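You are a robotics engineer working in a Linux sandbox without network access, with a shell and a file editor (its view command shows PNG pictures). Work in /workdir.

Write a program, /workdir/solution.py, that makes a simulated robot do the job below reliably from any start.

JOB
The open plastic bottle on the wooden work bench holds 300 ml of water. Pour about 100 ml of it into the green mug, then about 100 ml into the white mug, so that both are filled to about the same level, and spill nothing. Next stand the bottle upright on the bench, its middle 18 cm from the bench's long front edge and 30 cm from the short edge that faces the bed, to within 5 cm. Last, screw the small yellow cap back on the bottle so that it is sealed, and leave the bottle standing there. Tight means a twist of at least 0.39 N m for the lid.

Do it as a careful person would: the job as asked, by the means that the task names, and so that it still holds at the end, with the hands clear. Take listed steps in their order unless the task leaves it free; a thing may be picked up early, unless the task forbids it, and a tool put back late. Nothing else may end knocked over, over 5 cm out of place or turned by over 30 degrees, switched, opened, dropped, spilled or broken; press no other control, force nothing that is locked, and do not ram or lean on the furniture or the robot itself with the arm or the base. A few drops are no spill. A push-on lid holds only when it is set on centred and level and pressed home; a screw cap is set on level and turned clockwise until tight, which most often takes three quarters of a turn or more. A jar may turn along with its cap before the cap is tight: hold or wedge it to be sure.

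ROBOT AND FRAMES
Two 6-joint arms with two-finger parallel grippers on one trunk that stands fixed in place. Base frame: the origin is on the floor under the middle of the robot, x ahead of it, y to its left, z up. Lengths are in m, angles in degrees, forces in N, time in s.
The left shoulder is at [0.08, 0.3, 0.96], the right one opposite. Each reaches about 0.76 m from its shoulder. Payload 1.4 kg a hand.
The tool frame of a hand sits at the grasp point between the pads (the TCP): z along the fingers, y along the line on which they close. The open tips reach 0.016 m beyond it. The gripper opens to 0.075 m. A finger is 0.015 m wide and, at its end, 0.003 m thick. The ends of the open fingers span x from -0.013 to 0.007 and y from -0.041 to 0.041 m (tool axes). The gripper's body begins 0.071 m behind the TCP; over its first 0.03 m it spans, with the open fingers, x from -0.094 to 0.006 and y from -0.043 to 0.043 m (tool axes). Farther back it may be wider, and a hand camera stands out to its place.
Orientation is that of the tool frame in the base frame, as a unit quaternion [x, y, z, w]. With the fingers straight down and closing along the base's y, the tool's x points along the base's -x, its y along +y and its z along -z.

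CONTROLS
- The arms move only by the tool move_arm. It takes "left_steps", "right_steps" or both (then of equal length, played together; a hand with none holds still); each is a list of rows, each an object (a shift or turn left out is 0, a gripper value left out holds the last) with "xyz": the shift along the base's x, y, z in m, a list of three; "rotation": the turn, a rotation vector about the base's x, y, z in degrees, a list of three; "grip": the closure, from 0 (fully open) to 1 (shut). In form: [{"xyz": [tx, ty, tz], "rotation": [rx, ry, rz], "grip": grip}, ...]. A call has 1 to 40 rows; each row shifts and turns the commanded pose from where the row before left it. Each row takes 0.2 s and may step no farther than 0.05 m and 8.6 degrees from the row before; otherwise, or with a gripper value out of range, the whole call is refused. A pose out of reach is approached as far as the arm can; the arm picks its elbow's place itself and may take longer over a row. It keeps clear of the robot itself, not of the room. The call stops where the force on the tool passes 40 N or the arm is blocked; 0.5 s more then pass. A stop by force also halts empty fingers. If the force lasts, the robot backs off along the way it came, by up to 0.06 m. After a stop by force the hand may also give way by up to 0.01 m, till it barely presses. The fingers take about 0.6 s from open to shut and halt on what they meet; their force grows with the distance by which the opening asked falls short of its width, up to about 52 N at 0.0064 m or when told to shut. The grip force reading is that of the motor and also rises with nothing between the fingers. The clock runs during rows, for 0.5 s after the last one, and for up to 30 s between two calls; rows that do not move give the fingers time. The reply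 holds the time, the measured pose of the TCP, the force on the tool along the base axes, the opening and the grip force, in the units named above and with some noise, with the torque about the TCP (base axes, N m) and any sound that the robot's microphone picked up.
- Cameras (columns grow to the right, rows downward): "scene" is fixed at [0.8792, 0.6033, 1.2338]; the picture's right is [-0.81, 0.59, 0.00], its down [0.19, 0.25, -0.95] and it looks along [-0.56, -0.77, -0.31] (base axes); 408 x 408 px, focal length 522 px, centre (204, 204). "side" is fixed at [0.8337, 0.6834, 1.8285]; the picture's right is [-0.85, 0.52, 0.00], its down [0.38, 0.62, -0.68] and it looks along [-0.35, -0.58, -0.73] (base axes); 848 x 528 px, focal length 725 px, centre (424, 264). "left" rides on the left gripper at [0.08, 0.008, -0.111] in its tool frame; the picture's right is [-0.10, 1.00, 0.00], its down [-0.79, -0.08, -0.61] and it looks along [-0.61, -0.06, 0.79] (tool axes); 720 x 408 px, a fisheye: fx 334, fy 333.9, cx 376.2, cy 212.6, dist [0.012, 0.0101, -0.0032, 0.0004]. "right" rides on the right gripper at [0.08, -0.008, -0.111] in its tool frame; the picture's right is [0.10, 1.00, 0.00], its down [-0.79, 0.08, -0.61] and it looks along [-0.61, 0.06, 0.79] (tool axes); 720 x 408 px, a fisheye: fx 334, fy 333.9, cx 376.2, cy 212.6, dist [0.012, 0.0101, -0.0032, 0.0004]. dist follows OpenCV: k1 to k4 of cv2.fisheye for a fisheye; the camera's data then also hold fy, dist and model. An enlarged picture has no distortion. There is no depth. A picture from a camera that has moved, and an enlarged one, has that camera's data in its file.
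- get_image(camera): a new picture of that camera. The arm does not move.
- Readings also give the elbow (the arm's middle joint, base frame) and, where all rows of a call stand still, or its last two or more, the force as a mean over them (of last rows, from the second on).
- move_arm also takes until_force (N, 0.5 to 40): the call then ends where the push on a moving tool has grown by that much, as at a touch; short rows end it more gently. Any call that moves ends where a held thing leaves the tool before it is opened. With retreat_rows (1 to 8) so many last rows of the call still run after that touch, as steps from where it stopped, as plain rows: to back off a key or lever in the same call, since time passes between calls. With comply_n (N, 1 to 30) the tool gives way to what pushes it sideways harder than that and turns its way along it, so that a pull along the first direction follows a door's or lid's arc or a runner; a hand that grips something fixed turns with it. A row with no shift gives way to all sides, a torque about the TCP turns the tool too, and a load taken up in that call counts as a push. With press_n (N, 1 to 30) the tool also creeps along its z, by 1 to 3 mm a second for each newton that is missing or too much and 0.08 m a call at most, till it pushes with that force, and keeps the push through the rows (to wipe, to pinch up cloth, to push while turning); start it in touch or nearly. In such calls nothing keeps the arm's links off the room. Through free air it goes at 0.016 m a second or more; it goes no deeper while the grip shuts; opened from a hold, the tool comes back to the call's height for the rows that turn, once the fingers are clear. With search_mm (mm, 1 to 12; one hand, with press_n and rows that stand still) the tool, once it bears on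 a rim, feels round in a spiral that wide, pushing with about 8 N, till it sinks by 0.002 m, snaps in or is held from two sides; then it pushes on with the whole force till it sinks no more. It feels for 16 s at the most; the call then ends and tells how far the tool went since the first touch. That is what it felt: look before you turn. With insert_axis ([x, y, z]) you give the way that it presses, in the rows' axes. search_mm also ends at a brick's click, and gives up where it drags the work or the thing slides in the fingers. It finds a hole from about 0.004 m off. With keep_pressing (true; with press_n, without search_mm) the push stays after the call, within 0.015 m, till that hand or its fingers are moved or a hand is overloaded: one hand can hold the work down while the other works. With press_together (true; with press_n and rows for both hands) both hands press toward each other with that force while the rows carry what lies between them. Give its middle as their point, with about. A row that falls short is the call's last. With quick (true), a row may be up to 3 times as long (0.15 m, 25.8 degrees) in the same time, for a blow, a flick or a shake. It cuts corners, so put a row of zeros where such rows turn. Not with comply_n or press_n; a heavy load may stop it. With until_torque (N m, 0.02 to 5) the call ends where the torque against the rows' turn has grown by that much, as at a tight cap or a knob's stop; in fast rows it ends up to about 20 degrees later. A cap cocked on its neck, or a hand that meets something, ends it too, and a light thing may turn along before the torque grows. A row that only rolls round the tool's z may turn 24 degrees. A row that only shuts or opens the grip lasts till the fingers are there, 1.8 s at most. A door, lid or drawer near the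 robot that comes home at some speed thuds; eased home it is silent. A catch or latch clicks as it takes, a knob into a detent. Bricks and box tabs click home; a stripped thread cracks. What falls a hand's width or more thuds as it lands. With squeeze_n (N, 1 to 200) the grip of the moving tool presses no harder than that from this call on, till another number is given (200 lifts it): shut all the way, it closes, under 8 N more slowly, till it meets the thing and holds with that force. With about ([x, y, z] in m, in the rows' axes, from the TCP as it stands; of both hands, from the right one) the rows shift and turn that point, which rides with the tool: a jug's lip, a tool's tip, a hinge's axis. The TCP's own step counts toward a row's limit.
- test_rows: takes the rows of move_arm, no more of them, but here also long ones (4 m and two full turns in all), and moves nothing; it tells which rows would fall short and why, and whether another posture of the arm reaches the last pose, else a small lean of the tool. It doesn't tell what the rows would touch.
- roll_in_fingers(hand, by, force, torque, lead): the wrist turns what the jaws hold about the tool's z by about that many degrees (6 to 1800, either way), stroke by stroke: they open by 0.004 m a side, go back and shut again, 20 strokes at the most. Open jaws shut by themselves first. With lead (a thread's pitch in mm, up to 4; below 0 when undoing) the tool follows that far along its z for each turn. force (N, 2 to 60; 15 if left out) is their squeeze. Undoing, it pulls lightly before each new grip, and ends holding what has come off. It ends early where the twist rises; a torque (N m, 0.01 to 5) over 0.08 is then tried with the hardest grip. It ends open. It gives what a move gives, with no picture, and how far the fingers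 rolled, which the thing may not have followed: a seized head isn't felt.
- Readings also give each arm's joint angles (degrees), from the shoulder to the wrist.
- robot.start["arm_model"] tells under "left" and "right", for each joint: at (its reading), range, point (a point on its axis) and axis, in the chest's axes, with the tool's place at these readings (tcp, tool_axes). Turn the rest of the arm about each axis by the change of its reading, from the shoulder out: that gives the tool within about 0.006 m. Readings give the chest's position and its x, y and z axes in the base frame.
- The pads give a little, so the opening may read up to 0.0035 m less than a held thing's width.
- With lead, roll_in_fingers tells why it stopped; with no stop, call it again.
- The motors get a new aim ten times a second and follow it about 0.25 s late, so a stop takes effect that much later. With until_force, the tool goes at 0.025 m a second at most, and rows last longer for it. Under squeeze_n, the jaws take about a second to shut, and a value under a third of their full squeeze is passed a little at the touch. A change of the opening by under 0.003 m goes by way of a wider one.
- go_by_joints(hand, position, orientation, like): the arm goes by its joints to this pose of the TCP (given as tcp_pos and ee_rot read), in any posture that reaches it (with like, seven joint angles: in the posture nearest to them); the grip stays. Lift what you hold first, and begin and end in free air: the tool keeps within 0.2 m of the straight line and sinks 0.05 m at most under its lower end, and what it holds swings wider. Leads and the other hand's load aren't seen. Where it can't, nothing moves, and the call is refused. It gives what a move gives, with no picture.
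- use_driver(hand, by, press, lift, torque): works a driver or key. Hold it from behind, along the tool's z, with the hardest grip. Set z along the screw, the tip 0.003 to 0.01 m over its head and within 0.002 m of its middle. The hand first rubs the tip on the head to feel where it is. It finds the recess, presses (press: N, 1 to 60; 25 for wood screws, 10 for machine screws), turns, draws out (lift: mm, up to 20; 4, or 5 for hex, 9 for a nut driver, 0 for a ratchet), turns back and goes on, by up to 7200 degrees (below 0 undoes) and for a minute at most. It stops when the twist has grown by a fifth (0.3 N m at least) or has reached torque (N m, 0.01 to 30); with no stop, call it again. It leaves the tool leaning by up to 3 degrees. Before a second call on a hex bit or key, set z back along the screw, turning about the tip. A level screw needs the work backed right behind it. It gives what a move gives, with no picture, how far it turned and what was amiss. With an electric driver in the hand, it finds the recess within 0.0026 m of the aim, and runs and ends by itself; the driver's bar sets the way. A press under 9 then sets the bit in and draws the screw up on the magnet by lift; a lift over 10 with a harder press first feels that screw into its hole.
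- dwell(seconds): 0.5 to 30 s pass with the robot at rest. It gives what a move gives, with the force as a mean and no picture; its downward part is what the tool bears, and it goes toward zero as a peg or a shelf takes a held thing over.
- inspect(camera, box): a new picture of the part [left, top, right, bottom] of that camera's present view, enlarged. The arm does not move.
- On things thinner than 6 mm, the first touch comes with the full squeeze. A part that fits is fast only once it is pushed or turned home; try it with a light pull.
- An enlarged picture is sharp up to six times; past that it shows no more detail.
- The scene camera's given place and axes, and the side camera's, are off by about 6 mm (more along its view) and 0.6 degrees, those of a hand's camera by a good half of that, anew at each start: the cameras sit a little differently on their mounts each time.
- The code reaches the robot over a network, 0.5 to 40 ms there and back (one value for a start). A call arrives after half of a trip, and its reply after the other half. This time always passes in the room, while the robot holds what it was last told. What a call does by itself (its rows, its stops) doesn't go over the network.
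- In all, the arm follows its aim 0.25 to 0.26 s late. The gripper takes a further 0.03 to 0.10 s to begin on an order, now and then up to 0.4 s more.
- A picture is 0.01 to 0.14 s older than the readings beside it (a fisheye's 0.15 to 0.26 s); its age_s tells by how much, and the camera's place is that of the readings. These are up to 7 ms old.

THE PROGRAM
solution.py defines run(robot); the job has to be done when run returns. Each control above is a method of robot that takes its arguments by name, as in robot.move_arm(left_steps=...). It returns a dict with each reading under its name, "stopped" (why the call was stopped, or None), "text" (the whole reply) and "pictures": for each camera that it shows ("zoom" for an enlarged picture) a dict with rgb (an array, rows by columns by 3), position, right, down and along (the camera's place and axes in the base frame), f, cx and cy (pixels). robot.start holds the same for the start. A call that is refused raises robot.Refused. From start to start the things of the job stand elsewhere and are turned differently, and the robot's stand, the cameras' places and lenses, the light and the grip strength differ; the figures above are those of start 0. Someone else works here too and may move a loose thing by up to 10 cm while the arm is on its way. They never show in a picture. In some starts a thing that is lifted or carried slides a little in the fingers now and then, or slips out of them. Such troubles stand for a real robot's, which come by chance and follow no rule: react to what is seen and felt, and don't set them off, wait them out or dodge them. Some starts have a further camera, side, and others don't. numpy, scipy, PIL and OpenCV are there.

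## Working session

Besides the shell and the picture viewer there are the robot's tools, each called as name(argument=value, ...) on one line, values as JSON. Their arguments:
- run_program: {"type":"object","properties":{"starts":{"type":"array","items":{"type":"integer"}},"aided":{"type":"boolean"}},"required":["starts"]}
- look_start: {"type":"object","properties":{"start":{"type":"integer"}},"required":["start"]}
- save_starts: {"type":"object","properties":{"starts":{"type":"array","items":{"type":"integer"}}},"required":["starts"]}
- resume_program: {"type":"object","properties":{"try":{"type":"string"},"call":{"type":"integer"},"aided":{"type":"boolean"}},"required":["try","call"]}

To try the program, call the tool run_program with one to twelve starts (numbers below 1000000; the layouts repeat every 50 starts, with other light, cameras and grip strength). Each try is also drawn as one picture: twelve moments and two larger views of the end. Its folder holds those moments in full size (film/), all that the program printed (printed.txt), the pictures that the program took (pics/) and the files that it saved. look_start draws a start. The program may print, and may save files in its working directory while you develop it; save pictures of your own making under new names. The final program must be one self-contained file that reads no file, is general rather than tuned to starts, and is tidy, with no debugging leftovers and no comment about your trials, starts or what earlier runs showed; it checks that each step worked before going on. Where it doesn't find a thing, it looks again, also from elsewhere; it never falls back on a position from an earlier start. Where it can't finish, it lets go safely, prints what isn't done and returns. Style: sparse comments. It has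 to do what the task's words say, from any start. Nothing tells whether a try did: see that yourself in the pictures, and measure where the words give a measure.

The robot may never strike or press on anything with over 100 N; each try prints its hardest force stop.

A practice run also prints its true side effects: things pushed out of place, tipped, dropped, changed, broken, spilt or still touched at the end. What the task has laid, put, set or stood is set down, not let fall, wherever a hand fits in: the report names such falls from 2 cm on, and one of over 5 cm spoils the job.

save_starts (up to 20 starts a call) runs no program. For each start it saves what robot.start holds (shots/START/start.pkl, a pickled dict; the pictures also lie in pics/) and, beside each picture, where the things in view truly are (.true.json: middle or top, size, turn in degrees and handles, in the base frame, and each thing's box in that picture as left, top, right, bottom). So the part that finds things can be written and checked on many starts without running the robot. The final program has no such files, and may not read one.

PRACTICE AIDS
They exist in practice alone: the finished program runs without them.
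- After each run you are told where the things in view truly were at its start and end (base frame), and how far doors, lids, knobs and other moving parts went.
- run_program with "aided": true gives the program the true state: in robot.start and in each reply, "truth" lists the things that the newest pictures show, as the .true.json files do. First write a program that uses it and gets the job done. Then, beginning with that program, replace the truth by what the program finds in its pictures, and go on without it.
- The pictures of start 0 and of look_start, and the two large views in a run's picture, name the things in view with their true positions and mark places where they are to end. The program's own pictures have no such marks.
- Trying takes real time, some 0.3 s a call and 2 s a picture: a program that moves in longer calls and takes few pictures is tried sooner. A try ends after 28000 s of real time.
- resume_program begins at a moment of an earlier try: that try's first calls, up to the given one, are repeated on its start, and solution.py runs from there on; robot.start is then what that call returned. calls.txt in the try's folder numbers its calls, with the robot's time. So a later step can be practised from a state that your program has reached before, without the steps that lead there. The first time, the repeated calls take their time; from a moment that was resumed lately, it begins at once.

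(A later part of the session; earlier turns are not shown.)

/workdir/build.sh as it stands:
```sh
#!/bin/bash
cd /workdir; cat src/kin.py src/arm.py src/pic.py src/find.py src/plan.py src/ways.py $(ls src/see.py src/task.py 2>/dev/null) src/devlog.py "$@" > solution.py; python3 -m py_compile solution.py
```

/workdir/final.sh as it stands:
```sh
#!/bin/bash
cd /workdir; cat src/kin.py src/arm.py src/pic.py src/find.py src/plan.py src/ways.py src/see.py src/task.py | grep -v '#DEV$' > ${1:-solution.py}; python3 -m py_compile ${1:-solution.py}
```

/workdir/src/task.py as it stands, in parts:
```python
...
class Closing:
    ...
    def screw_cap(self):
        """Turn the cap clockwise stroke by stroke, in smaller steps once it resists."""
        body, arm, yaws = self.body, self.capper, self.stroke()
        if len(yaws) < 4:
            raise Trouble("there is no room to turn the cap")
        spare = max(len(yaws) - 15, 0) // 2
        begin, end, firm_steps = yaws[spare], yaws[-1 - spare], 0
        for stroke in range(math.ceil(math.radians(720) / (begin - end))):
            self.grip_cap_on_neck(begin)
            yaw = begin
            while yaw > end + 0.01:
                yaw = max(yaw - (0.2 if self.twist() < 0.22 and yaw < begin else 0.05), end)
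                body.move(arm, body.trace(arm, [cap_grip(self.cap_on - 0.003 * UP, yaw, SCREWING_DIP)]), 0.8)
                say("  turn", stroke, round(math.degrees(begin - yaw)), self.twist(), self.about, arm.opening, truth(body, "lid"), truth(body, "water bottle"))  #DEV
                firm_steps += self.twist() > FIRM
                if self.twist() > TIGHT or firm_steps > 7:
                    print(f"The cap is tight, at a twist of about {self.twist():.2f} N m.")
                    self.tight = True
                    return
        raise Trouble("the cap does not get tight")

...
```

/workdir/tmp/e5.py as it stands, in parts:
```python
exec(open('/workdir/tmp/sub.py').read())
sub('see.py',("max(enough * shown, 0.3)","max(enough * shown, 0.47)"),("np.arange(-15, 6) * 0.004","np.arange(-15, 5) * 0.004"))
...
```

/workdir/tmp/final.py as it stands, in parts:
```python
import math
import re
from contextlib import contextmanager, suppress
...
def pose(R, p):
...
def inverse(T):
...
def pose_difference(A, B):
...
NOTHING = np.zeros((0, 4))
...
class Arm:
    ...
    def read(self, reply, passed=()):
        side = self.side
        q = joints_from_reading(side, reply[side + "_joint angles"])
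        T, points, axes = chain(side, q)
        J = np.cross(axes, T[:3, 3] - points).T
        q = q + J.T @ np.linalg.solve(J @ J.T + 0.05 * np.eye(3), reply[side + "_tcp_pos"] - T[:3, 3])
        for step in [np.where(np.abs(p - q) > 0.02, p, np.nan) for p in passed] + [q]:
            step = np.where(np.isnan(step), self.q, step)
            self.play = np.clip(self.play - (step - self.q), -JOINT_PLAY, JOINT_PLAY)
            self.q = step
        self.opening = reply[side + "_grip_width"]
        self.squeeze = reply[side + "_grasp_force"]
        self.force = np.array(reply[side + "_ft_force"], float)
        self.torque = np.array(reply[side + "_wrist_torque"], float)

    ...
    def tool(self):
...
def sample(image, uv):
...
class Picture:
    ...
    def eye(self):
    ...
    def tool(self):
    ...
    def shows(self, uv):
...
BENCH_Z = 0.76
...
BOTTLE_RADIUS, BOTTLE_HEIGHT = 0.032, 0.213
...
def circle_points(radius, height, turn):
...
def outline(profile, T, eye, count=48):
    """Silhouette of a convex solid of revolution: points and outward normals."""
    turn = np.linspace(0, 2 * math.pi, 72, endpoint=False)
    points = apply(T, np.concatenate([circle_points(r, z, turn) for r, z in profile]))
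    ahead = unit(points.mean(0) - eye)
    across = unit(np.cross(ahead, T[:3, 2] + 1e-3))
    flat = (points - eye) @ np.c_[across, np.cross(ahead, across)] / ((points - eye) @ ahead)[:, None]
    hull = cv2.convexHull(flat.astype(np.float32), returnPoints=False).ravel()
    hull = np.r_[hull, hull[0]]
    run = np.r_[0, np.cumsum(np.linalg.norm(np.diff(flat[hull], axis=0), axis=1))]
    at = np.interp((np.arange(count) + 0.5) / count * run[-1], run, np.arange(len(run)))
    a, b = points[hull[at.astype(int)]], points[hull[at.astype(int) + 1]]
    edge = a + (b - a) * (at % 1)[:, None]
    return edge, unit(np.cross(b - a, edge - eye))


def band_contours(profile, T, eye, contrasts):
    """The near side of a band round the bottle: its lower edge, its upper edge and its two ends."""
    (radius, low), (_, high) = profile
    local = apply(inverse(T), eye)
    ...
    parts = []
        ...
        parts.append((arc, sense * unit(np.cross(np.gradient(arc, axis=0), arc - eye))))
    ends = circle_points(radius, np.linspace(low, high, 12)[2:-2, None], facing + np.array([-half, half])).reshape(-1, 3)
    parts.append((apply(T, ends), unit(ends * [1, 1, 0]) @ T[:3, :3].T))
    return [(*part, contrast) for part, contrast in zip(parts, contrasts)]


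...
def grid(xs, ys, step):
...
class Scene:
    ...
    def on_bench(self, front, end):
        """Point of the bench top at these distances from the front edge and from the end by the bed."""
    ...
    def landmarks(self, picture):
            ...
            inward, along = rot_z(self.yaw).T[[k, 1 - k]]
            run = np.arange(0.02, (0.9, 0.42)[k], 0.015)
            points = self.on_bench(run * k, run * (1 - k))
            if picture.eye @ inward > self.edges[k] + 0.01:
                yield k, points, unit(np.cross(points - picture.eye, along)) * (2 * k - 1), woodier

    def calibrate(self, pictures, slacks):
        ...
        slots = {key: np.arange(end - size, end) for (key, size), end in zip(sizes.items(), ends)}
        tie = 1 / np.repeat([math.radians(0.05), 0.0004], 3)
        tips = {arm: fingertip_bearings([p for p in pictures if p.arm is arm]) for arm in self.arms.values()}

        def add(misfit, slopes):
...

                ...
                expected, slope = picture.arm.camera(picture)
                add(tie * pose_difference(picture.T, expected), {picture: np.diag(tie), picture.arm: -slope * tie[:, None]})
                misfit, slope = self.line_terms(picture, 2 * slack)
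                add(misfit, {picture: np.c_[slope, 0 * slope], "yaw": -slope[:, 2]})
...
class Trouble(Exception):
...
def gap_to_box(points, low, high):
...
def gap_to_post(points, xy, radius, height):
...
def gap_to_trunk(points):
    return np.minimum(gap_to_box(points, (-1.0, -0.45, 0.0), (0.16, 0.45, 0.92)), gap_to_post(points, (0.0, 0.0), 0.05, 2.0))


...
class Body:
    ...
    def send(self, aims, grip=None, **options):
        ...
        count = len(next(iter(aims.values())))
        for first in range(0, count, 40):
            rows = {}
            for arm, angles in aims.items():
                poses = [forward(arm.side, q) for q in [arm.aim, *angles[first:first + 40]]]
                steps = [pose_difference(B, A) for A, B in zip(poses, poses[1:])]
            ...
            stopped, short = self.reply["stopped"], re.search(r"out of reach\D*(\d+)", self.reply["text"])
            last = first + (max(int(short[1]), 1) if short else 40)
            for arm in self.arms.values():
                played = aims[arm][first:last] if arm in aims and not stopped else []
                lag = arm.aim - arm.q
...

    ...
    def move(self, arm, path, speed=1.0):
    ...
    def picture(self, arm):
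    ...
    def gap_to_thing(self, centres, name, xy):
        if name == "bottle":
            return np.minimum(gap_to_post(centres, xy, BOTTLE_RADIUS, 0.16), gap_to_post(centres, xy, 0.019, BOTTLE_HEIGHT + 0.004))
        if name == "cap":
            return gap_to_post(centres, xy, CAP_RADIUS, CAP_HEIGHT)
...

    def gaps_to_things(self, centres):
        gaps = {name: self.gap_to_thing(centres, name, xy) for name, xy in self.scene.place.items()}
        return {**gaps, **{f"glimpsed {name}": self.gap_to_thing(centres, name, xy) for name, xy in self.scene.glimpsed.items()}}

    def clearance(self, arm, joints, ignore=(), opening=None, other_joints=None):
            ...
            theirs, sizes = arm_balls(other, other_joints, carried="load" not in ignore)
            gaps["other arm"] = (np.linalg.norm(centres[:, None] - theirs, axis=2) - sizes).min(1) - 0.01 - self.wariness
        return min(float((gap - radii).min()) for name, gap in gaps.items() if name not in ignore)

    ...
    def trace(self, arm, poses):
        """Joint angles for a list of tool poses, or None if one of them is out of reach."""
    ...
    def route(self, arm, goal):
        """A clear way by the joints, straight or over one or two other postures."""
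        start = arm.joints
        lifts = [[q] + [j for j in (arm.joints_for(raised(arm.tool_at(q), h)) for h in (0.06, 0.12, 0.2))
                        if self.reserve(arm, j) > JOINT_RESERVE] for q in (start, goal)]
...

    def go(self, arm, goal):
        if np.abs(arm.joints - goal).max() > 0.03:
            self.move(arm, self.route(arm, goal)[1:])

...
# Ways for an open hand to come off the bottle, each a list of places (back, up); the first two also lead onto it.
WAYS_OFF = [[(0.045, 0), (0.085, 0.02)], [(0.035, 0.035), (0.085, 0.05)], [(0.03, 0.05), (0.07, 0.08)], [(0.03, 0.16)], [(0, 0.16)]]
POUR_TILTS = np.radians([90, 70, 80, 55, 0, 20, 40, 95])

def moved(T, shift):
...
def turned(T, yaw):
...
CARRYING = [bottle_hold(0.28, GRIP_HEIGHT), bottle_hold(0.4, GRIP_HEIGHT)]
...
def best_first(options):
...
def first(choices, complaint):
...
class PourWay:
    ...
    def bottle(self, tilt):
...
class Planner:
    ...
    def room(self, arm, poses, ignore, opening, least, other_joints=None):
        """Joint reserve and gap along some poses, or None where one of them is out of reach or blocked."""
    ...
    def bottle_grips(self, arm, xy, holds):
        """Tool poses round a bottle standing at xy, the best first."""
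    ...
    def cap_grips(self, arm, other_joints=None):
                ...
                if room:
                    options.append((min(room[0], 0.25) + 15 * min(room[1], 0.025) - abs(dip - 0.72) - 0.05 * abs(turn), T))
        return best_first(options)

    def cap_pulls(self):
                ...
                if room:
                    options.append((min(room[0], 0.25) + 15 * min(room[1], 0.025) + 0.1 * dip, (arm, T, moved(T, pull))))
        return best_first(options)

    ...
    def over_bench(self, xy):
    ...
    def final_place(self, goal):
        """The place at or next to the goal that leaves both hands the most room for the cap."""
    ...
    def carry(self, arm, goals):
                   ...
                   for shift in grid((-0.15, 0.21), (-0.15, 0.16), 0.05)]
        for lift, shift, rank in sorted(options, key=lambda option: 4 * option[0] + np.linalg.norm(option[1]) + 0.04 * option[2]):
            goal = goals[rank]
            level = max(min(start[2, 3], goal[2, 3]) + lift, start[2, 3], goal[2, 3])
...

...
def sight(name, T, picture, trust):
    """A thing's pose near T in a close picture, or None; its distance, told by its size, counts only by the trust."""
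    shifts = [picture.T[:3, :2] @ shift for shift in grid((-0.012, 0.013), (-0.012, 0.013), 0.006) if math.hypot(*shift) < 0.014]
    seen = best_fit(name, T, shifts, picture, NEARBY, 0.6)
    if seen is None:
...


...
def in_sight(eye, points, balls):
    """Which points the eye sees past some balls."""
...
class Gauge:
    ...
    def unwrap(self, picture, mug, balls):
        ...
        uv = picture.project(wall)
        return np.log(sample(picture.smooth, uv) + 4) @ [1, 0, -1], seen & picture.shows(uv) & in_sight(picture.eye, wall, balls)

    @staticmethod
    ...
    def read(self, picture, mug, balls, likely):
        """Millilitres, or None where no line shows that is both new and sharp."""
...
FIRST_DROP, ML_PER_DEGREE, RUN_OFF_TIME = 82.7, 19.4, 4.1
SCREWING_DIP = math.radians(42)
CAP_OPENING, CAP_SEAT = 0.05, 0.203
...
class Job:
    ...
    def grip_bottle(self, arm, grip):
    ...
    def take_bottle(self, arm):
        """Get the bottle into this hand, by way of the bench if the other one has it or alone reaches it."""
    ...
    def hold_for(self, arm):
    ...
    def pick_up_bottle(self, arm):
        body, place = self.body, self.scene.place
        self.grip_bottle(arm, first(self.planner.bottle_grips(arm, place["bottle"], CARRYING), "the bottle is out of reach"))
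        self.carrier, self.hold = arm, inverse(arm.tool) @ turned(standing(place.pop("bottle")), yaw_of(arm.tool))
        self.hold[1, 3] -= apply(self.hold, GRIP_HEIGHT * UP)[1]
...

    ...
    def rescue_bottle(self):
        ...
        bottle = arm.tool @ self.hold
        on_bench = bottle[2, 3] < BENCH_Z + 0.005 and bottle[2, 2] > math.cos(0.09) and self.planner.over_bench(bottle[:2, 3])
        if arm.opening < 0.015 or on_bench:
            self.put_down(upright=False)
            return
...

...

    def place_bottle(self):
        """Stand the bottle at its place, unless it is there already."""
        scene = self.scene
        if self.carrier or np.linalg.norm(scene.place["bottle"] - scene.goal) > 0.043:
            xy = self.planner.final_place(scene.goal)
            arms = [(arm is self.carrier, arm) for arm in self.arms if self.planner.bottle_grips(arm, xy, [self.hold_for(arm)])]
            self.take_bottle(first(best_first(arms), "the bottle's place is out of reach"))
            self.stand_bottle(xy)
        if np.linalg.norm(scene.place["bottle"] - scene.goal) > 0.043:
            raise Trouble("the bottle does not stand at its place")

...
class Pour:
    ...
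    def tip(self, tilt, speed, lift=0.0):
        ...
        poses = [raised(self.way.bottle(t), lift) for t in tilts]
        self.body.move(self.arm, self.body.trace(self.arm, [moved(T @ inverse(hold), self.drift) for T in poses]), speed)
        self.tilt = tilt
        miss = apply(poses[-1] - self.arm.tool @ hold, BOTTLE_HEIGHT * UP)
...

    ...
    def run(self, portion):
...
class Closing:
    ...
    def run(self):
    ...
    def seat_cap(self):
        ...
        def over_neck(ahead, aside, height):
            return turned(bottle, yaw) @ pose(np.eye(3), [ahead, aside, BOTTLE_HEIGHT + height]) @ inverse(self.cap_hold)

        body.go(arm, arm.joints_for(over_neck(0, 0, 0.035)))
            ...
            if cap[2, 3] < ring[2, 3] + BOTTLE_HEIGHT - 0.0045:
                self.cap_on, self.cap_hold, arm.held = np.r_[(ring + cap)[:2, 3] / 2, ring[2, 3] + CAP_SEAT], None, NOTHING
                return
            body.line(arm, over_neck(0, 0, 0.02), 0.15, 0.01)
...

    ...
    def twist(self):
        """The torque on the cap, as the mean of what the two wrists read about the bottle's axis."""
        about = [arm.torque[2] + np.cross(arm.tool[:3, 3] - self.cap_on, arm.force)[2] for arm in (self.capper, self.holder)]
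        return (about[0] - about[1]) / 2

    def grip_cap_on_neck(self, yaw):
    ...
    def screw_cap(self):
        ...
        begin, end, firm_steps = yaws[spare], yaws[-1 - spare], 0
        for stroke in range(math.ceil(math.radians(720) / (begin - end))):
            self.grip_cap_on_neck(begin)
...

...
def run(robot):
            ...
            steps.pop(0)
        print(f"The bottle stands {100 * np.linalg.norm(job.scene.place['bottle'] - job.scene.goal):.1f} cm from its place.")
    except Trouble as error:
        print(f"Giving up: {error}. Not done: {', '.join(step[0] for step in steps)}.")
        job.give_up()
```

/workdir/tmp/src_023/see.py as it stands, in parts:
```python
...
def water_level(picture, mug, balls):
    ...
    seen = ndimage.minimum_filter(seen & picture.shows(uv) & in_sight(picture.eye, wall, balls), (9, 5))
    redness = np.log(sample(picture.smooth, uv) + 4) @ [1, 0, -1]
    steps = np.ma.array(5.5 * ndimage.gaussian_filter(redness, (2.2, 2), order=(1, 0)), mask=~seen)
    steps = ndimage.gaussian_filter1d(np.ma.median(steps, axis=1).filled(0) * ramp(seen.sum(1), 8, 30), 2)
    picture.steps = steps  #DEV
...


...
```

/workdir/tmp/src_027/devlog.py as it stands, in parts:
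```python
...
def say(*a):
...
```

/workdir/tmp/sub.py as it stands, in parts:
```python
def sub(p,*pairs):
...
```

```bash
cd /workdir && python3 - <<'EOF'
exec(open('/workdir/tmp/sub.py').read())
sub('kin.py',('import math\nimport re','"""Pour 100 ml into each of two mugs, stand the bottle at its place and screw its cap on."""\nimport math\nimport re'))
sub('arm.py',('''reply[side + "_grasp_force"]\n''','''reply[side + "_grasp_force"]  #DEV\n'''))
sub('find.py',
('''    ends = circle_points(radius, np.linspace(low, high, 12)[2:-2, None], facing + np.array([-half, half])).reshape(-1, 3)
''','''    heights = np.linspace(low, high, 12)[2:-2, None]
    ends = circle_points(radius, heights, facing + np.array([-half, half])).reshape(-1, 3)
'''),
('''                add(tie * pose_difference(picture.T, expected), {picture: np.diag(tie), picture.arm: -slope * tie[:, None]})
''','''                add(tie @ pose_difference(picture.T, expected), {picture: tie, picture.arm: -tie @ slope})
'''),
('tie = 1 / np.repeat([math.radians(0.05), 0.0004], 3)','tie = np.diag(1 / np.repeat([math.radians(0.05), 0.0004], 3))'),
('''    run = np.r_[0, np.cumsum(np.linalg.norm(np.diff(flat[hull], axis=0), axis=1))]
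    at = np.interp((np.arange(count) + 0.5) / count * run[-1], run, np.arange(len(run)))
''','''    length = np.r_[0, np.cumsum(np.linalg.norm(np.diff(flat[hull], axis=0), axis=1))]
    at = np.interp((np.arange(count) + 0.5) / count * length[-1], length, np.arange(len(length)))
'''),
('''            run = np.arange(0.02, (0.9, 0.42)[k], 0.015)
            points = self.on_bench(run * k, run * (1 - k))
''','''            steps = np.arange(0.02, (0.9, 0.42)[k], 0.015)
            points = self.on_bench(steps * k, steps * (1 - k))
'''))
sub('plan.py',
('''    return np.minimum(gap_to_box(points, (-1.0, -0.45, 0.0), (0.16, 0.45, 0.92)), gap_to_post(points, (0.0, 0.0), 0.05, 2.0))
''','''    chest = gap_to_box(points, (-1.0, -0.45, 0.0), (0.16, 0.45, 0.92))
    return np.minimum(chest, gap_to_post(points, (0.0, 0.0), 0.05, 2.0))
'''),
('''            return np.minimum(gap_to_post(centres, xy, BOTTLE_RADIUS, 0.16), gap_to_post(centres, xy, 0.019, BOTTLE_HEIGHT + 0.004))
''','''            neck = gap_to_post(centres, xy, 0.019, BOTTLE_HEIGHT + 0.004)
            return np.minimum(neck, gap_to_post(centres, xy, BOTTLE_RADIUS, 0.16))
'''),
('''        return {**gaps, **{f"glimpsed {name}": self.gap_to_thing(centres, name, xy) for name, xy in self.scene.glimpsed.items()}}
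''','''        for name, xy in self.scene.glimpsed.items():
            gaps[f"glimpsed {name}"] = self.gap_to_thing(centres, name, xy)
        return gaps
'''),
('''            gaps["other arm"] = (np.linalg.norm(centres[:, None] - theirs, axis=2) - sizes).min(1) - 0.01 - self.wariness
''','''            apart = np.linalg.norm(centres[:, None] - theirs, axis=2) - sizes
            gaps["other arm"] = apart.min(1) - 0.01 - self.wariness
'''),
('for first in range(0, count, 40):','for begin in range(0, count, 40):'),
('*angles[first:first + 40]]]','*angles[begin:begin + 40]]]'),
('last = first + (max','end = begin + (max'),
('aims[arm][first:last]','aims[arm][begin:end]'),
('''        start = arm.joints
        lifts =''','''        if goal is None:
            raise Trouble(f"the {arm.side} arm does not reach there")
        start = arm.joints
        lifts ='''),
('if np.abs(arm.joints - goal).max() > 0.03:','if goal is None or np.abs(arm.joints - goal).max() > 0.03:'))
sub('ways.py',
('''(0.085, 0.05)], [(0.03, 0.05), (0.07, 0.08)], [(0.03''','''(0.085, 0.05)],
            [(0.03, 0.05), (0.07, 0.08)], [(0.03'''),
('''                    options.append((min(room[0], 0.25) + 15 * min(room[1], 0.025) - abs(dip - 0.72) - 0.05 * abs(turn), T))
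''','''                    merit = min(room[0], 0.25) + 15 * min(room[1], 0.025) - abs(dip - 0.72) - 0.05 * abs(turn)
                    options.append((merit, T))
'''),
('''                    options.append((min(room[0], 0.25) + 15 * min(room[1], 0.025) + 0.1 * dip, (arm, T, moved(T, pull))))
''','''                    merit = min(room[0], 0.25) + 15 * min(room[1], 0.025) + 0.1 * dip
                    options.append((merit, (arm, T, moved(T, pull))))
'''),
('''        for lift, shift, rank in sorted(options, key=lambda option: 4 * option[0] + np.linalg.norm(option[1]) + 0.04 * option[2]):
''','''        options.sort(key=lambda option: 4 * option[0] + np.linalg.norm(option[1]) + 0.04 * option[2])
        for lift, shift, rank in options:
'''))
sub('see.py',
('''    shifts = [picture.T[:3, :2] @ shift for shift in grid((-0.012, 0.013), (-0.012, 0.013), 0.006) if math.hypot(*shift) < 0.014]
''','''    across = grid((-0.012, 0.013), (-0.012, 0.013), 0.006)
    shifts = [picture.T[:3, :2] @ shift for shift in across if math.hypot(*shift) < 0.014]
'''),
('''        return np.log(sample(picture.smooth, uv) + 4) @ [1, 0, -1], seen & picture.shows(uv) & in_sight(picture.eye, wall, balls)
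''','''        redness = np.log(sample(picture.smooth, uv) + 4) @ [1, 0, -1]
        return redness, seen & picture.shows(uv) & in_sight(picture.eye, wall, balls)
'''))
sub('task.py',
('''        self.grip_bottle(arm, first(self.planner.bottle_grips(arm, place["bottle"], CARRYING), "the bottle is out of reach"))
''','''        grips = self.planner.bottle_grips(arm, place["bottle"], CARRYING)
        self.grip_bottle(arm, first(grips, "the bottle is out of reach"))
'''),
('''        on_bench = bottle[2, 3] < BENCH_Z + 0.005 and bottle[2, 2] > math.cos(0.09) and self.planner.over_bench(bottle[:2, 3])
        if arm.opening < 0.015 or on_bench:
''','''        stands = bottle[2, 3] < BENCH_Z + 0.005 and bottle[2, 2] > math.cos(0.09)
        if arm.opening < 0.015 or (stands and self.planner.over_bench(bottle[:2, 3])):
'''),
('''            arms = [(arm is self.carrier, arm) for arm in self.arms if self.planner.bottle_grips(arm, xy, [self.hold_for(arm)])]
            self.take_bottle(first(best_first(arms), "the bottle's place is out of reach"))
''','''            arms = [arm for arm in self.arms if self.planner.bottle_grips(arm, xy, [self.hold_for(arm)])]
            self.take_bottle(self.carrier if self.carrier in arms else first(arms, "its place is out of reach"))
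'''.replace('"its place is out of reach"','"the goal is out of reach"')),
('''        self.body.move(self.arm, self.body.trace(self.arm, [moved(T @ inverse(hold), self.drift) for T in poses]), speed)
''','''        path = self.body.trace(self.arm, [moved(T @ inverse(hold), self.drift) for T in poses])
        self.body.move(self.arm, path, speed)
'''),
('''            return turned(bottle, yaw) @ pose(np.eye(3), [ahead, aside, BOTTLE_HEIGHT + height]) @ inverse(self.cap_hold)
''','''            offset = pose(np.eye(3), [ahead, aside, BOTTLE_HEIGHT + height])
            return turned(bottle, yaw) @ offset @ inverse(self.cap_hold)
'''),
('''                self.cap_on, self.cap_hold, arm.held = np.r_[(ring + cap)[:2, 3] / 2, ring[2, 3] + CAP_SEAT], None, NOTHING
''','''                self.cap_on = np.r_[(ring + cap)[:2, 3] / 2, ring[2, 3] + CAP_SEAT]
                self.cap_hold, arm.held = None, NOTHING
'''),
('''        about = [arm.torque[2] + np.cross(arm.tool[:3, 3] - self.cap_on, arm.force)[2] for arm in (self.capper, self.holder)]
''','''        about = [arm.torque[2] + np.cross(arm.tool[:3, 3] - self.cap_on, arm.force)[2]
                 for arm in (self.capper, self.holder)]
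'''),
('for stroke in range(math.ceil','for _ in range(math.ceil'),('say("  turn", stroke,','say("  turn", _,'),
('''        print(f"The bottle stands {100 * np.linalg.norm(job.scene.place['bottle'] - job.scene.goal):.1f} cm from its place.")
    except Trouble as error:
''','''        print(f"The bottle stands {100 * job.off_goal():.1f} cm from its place.")
    except Exception as error:
        say(__import__("traceback").format_exc())  #DEV
'''),
('''    def place_bottle(self):
        """Stand the bottle at its place, unless it is there already."""
        scene = self.scene
        if self.carrier or np.linalg.norm(scene.place["bottle"] - scene.goal) > 0.043:
            xy = self.planner.final_place(scene.goal)
''','''    def off_goal(self):
        return np.linalg.norm(self.scene.place["bottle"] - self.scene.goal)

    def place_bottle(self):
        if self.carrier or self.off_goal() > AT_GOAL:
            xy = self.planner.final_place(self.scene.goal)
'''),
('''        if np.linalg.norm(scene.place["bottle"] - scene.goal) > 0.043:
''','''        if self.off_goal() > AT_GOAL:
'''),
('''SCREWING_DIP = math''','''AT_GOAL = 0.043
SCREWING_DIP = math'''))
EOF
./final.sh tmp/final.py; python3 tmp/lint.py; grep -n '"""' tmp/final.py | cut -c1-150
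```

```text
unused top ['run']
Arm unused [] set()
Picture unused [] set()
Scene unused [] set()
Trouble unused [] set()
Slipped unused [] set()
Blocked unused [] set()
Missing unused [] set()
Body unused [] set()
PourWay unused [] set()
Planner unused [] set()
Gauge unused [] set()
Job unused [] set()
Pour unused [] set()
Closing unused [] set()
add unused set() undefined {'slots', 'g', 'H'} shadows set()
over_neck unused set() undefined {'yaw', 'bottle', 'self'} shadows set()
2037 lines; docstrings 100 comments 9 long 0
1:"""Pour 100 ml into each of two mugs, stand the bottle at its place and screw its cap on."""
71:    """Tool axes with level jaws, the fingers pointing toward yaw and dipping below the horizon."""
82:    """Tool pose, and the points and axes of the six joints."""
103:    """Joint angles for a tool pose, or None where the arm is too short."""
148:    """One arm: what its motors read, and a fitted model of where its hand truly is."""
193:        """What to ask of the motors so that the loaded arm comes to rest at these joint angles."""
224:        """True pose of the camera for a picture, and its derivative by the model's parameters."""
246:    """Convex pieces of a gripper, as corner points in its tool frame."""
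268:    """How far a tint counts as wood, green, pale and yellow."""
278:    """A hand camera's picture, with the pose that the camera truly had."""
326:        """Blank out what of a convex solid lies nearer than the picture's subject."""
337:        """1 where the picture shows the room rather than the robot."""
364:        """Log colour relative to the bench top: redness, blueness and brightness."""
369:        """Colour classes at points in space, and whether the picture shows them."""
375:        """Straight edges: the normal of each one's plane of sight, its direction and its length."""
386:        """Seek the picture's edge near each outline point.
389:        """
467:    """Silhouette of a convex solid of revolution: points and outward normals."""
483:    """The near side of a band round the bottle: its lower edge, its upper edge and its two ends."""
498:    """Edges that a thing should show, each as points, outward normals and a contrast."""
511:    """Pull a thing's outline onto a picture's edges.
514:    """
534:    """Colour tests round a standing thing: toward the camera, sideways, height, class weights."""
567:    """Directions from a hand's camera to its two fingertips, which stay dark while the background changes."""
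582:    """The bench and the things that stand on it, as the hand cameras' pictures show them."""
593:        """Point of the bench top at these distances from the front edge and from the end by the bed."""
613:        """Find the bench's front edge and its right end, the one that faces the bed."""
631:        """Where a thing stands near xy and how well its outline fits there, from 0 to 1."""
638:        """The place where a thing's colours and outline fit best, and how well, from 0 to 1."""
658:        """Where the pictures show a thing that was found before, or None."""
678:        """Furniture edges run along the bench's sides or upright: misfits and their derivatives."""
702:        """Fit the arms' models, the pictures' poses, the bench and the things' places all together."""
774:    """Balls (x, y, z, radius) in the tool frame that cover a gripper and its camera."""
814:    """Poses about 1.5 cm or 5 degrees apart along straight lines through the given ones."""
827:    """Whether the elbow is bent enough for small corrections to take effect."""
832:    """Moves the arms along paths of true joint angles and takes the hand cameras' pictures."""
845:        """Play motor angles, one row each."""
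875:        """Ease along paths of true joint angles, both arms together if both have one."""
900:        """Correct the command until the soft joints have truly brought the tool to its pose."""
918:        """Come down to a pose in steps that each make up for what the joints' friction has held back."""
926:        """Pass through tool poses, one row each."""
937:        """Within this, moves aim so far past their poses that the soft joints press the fingertips down."""
988:        """Smallest gap between an arm, with what it holds, and everything else."""
1011:        """Joint angles for a list of tool poses, or None if one of them is out of reach."""
1020:        """Whether a path keeps the gap, or near its ends at least the gap that they have."""
1029:        """A clear way by the joints, straight or over one or two other postures."""
1075:    """The way a hand with level jaws points."""
1088:    """The bottle's pose in the tool frame of a hand that grips it from the side."""
1097:    """Tool pose with the fingers' lowest corners beside the cap, just above its lower edge."""
1107:    """A held thing's pose in the tool frame, turned about its own axis so that x follows the fingers."""
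1128:    """How the bottle tips toward a mug, its lip just over the rim: which way, and with the hand on which side."""
1142:    """Chooses grips, ways and viewpoints that are in reach and clear."""
1148:        """Joint reserve and gap along some poses, or None where one of them is out of reach or blocked."""
1163:        """Tool poses round a bottle standing at xy, the best first."""
1175:        """The lowest of some ways off the bottle that leaves room to spare, and its path."""
1185:        """Tool poses at the cap on the bench, the best first."""
1197:        """Ways to draw the cap nearer with a flat hand's fingertip on it: arm, first and last pose, the best first."""
1211:        """The widest range of yaws, highest first, over which a hand can turn a cap on the bottle."""
1223:        """Tool poses round the standing bottle that leave the other hand a stroke at the cap, each with its yaws."""
1230:        """Ways to close the bottle at xy, the best first: the cap's arm, its grips, and the other's on the bottle."""
1246:        """Whether the bottle can stand at xy."""
1253:        """The nearest free place at which each of some arms can have its hold on the bottle."""
1261:        """The place at or next to the goal that leaves both hands the most room for the cap."""
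1274:        """Ways to pour into a mug, with merits that favour the bottle over the bench and on the mug's inner side."""
1289:        """Ways to pour into a mug while the other arm looks into it: merit, then arm, way and the other's posture."""
1307:        """A clear path to one of some poses that keeps the hand level, as low and direct as may be."""
1322:        """Some postures in reach that show the target clear of the fingers, each with its camera's place."""
1336:        """A clear posture that shows a place on the bench from a side that the earlier pictures do not."""
1347:    """Fit an outline from ever farther starts until enough of it fits; None where little does from any."""
1359:    """A thing's pose near T in a close picture, or None; its distance, told by its size, counts only by the trust."""
1370:    """The bottle's pose in the tool frame as the hand's own camera shows its label, or None."""
1377:    """Which points the eye sees past some balls."""
1384:    """Points on a mug's far inner wall, and which of them the eye sees over the near rim."""
1393:    """Follows the water up a mug's wall, by the line below which the wall has grown bluer than it was."""
1415:        """Millilitres, or None where no line shows that is both new and sharp."""
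1448:    """What the robot knows and holds, how it keeps that up to date, and how it handles the bottle."""
1465:        """Look round, calibrate the arms and find the bench and the things; a repeat adds other views."""
1491:        """Bring the things' places up to date; return the names of those seen and of those that have moved."""
1504:        """Look at the bench from more and more places, until the needed things show."""
1528:        """Make sure that what is held is still in the hand and that nothing has been moved."""
1541:        """Follow a path, near the things in short legs with a look after each."""
1575:        """Get the bottle into this hand, by way of the bench if the other one has it or alone reaches it."""
1607:        """Follow the bottle in the fingers; a small slide is made up for, a large one needs a new grip."""
1629:        """Stand a bottle that is not held as it should be at the nearest place where it can be gripped anew."""
1644:        """Lower the bottle until the bench bears it, and leave it there."""
1694:        """Get the hands into a known state and look at the bench again."""
1708:        """Do a step; after a trouble, recover and begin it anew."""
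1721:        """Set down what is held and take the hands away, as far as that can be done."""
1733:    """Tips the bottle over a mug, while the other hand's camera watches the water rise."""
1743:        """Tip the bottle to this many degrees, and learn how far its mouth then is from where it should be."""
1754:        """A close picture of the mug, its pose in it, and the balls that cover the bottle."""
1763:        """The tilt at which what is left in the bottle begins to run."""
1771:        """Add what should have run in that time and correct it by the waterline; tell whether that showed."""
1782:        """Tip on slowly until the water that is under way makes up the portion, then stop the flow."""
1817:    """One hand holds the standing bottle, while the other fetches the cap, seats it and screws it tight."""
1842:        """Draw a cap that lies too far off to be gripped nearer."""
1904:        """Note where the cap is held, if the picture shows that it has slid up or down."""
1911:        """Press the cap lightly on the neck and circle, so that it finds its way over the rim."""
1948:        """Take hold again of a bottle on which the cap sits already."""
1961:        """The torque on the cap, as the mean of what the two wrists read about the bottle's axis."""
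1986:        """Turn the cap clockwise stroke by stroke, in smaller steps once it resists."""
2006:        """Free both hands; a cap that is still held goes back to where it was."""
```

```bash
cd /workdir && python3 - <<'EOF'
import re,glob
drop=["Pass through tool poses, one row each.","Whether the bottle can stand at xy.","Which points the eye sees past some balls.","Joint angles for a tool pose, or None where the arm is too short.","Colour classes at points in space, and whether the picture shows them.","Tool poses at the cap on the bench, the best first.","Do a step; after a trouble, recover and begin it anew.","Get the hands into a known state and look at the bench again.","Take hold again of a bottle on which the cap sits already.","Where the pictures show a thing that was found before, or None.","Joint angles for a list of tool poses, or None if one of them is out of reach.","Set down what is held and take the hands away, as far as that can be done.","Lower the bottle until the bench bears it, and leave it there.","A close picture of the mug, its pose in it, and the balls that cover the bottle.","Tool poses round a bottle standing at xy, the best first.","The way a hand with level jaws points.","A clear way by the joints, straight or over one or two other postures."]
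for f in glob.glob('src/*.py'):
    s=open(f).read()
    for d in drop: s=re.sub(r' +"""'+re.escape(d)+'"""\n','',s)
    open(f,'w').write(s)
EOF
./final.sh tmp/final.py; python3 tmp/lint.py | tail -1; ./final.sh; cp -r src tmp/src_028; grep -n -i "DEV\|say(\|truth\|pickle\|open(\|checkpoint\|start [0-9]\|trial" solution.py; python3 -c "
import random; r=random.Random(1); l=list(range(50)); r.shuffle(l); print([x+50*r.randrange(20,400) for x in l])"; sed -n '/^def run/,$p' solution.py
```

```text
2020 lines; docstrings 83 comments 9 long 0
[11652, 15215, 17447, 3559, 5771, 17129, 19548, 8555, 4096, 9514, 19461, 19232, 13834, 11826, 13999, 18169, 5889, 8788, 8262, 16022, 13787, 13920, 11092, 16085, 1883, 13260, 7203, 11318, 11645, 18025, 5423, 10367, 15043, 18950, 18277, 19890, 10551, 3244, 12206, 17963, 14024, 3791, 5180, 14328, 11081, 10457, 13516, 19754, 1786, 13008]
def run(robot):
    job = Job(robot)
    steps = [("find the things", job.survey),
             ("pour into the green mug", job.fill, "green mug"),
             ("pour into the white mug", job.fill, "white mug"),
             ("stand the bottle at its place", job.place_bottle),
             ("screw the cap on", job.closing.run)]
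    try:
        while steps:
            job.persist(*steps[0][1:])
            steps.pop(0)
        print(f"The bottle stands {100 * job.off_goal():.1f} cm from its place.")
    except Exception as error:
        print(f"Giving up: {error}. Not done: {', '.join(step[0] for step in steps)}.")
        job.give_up()
```

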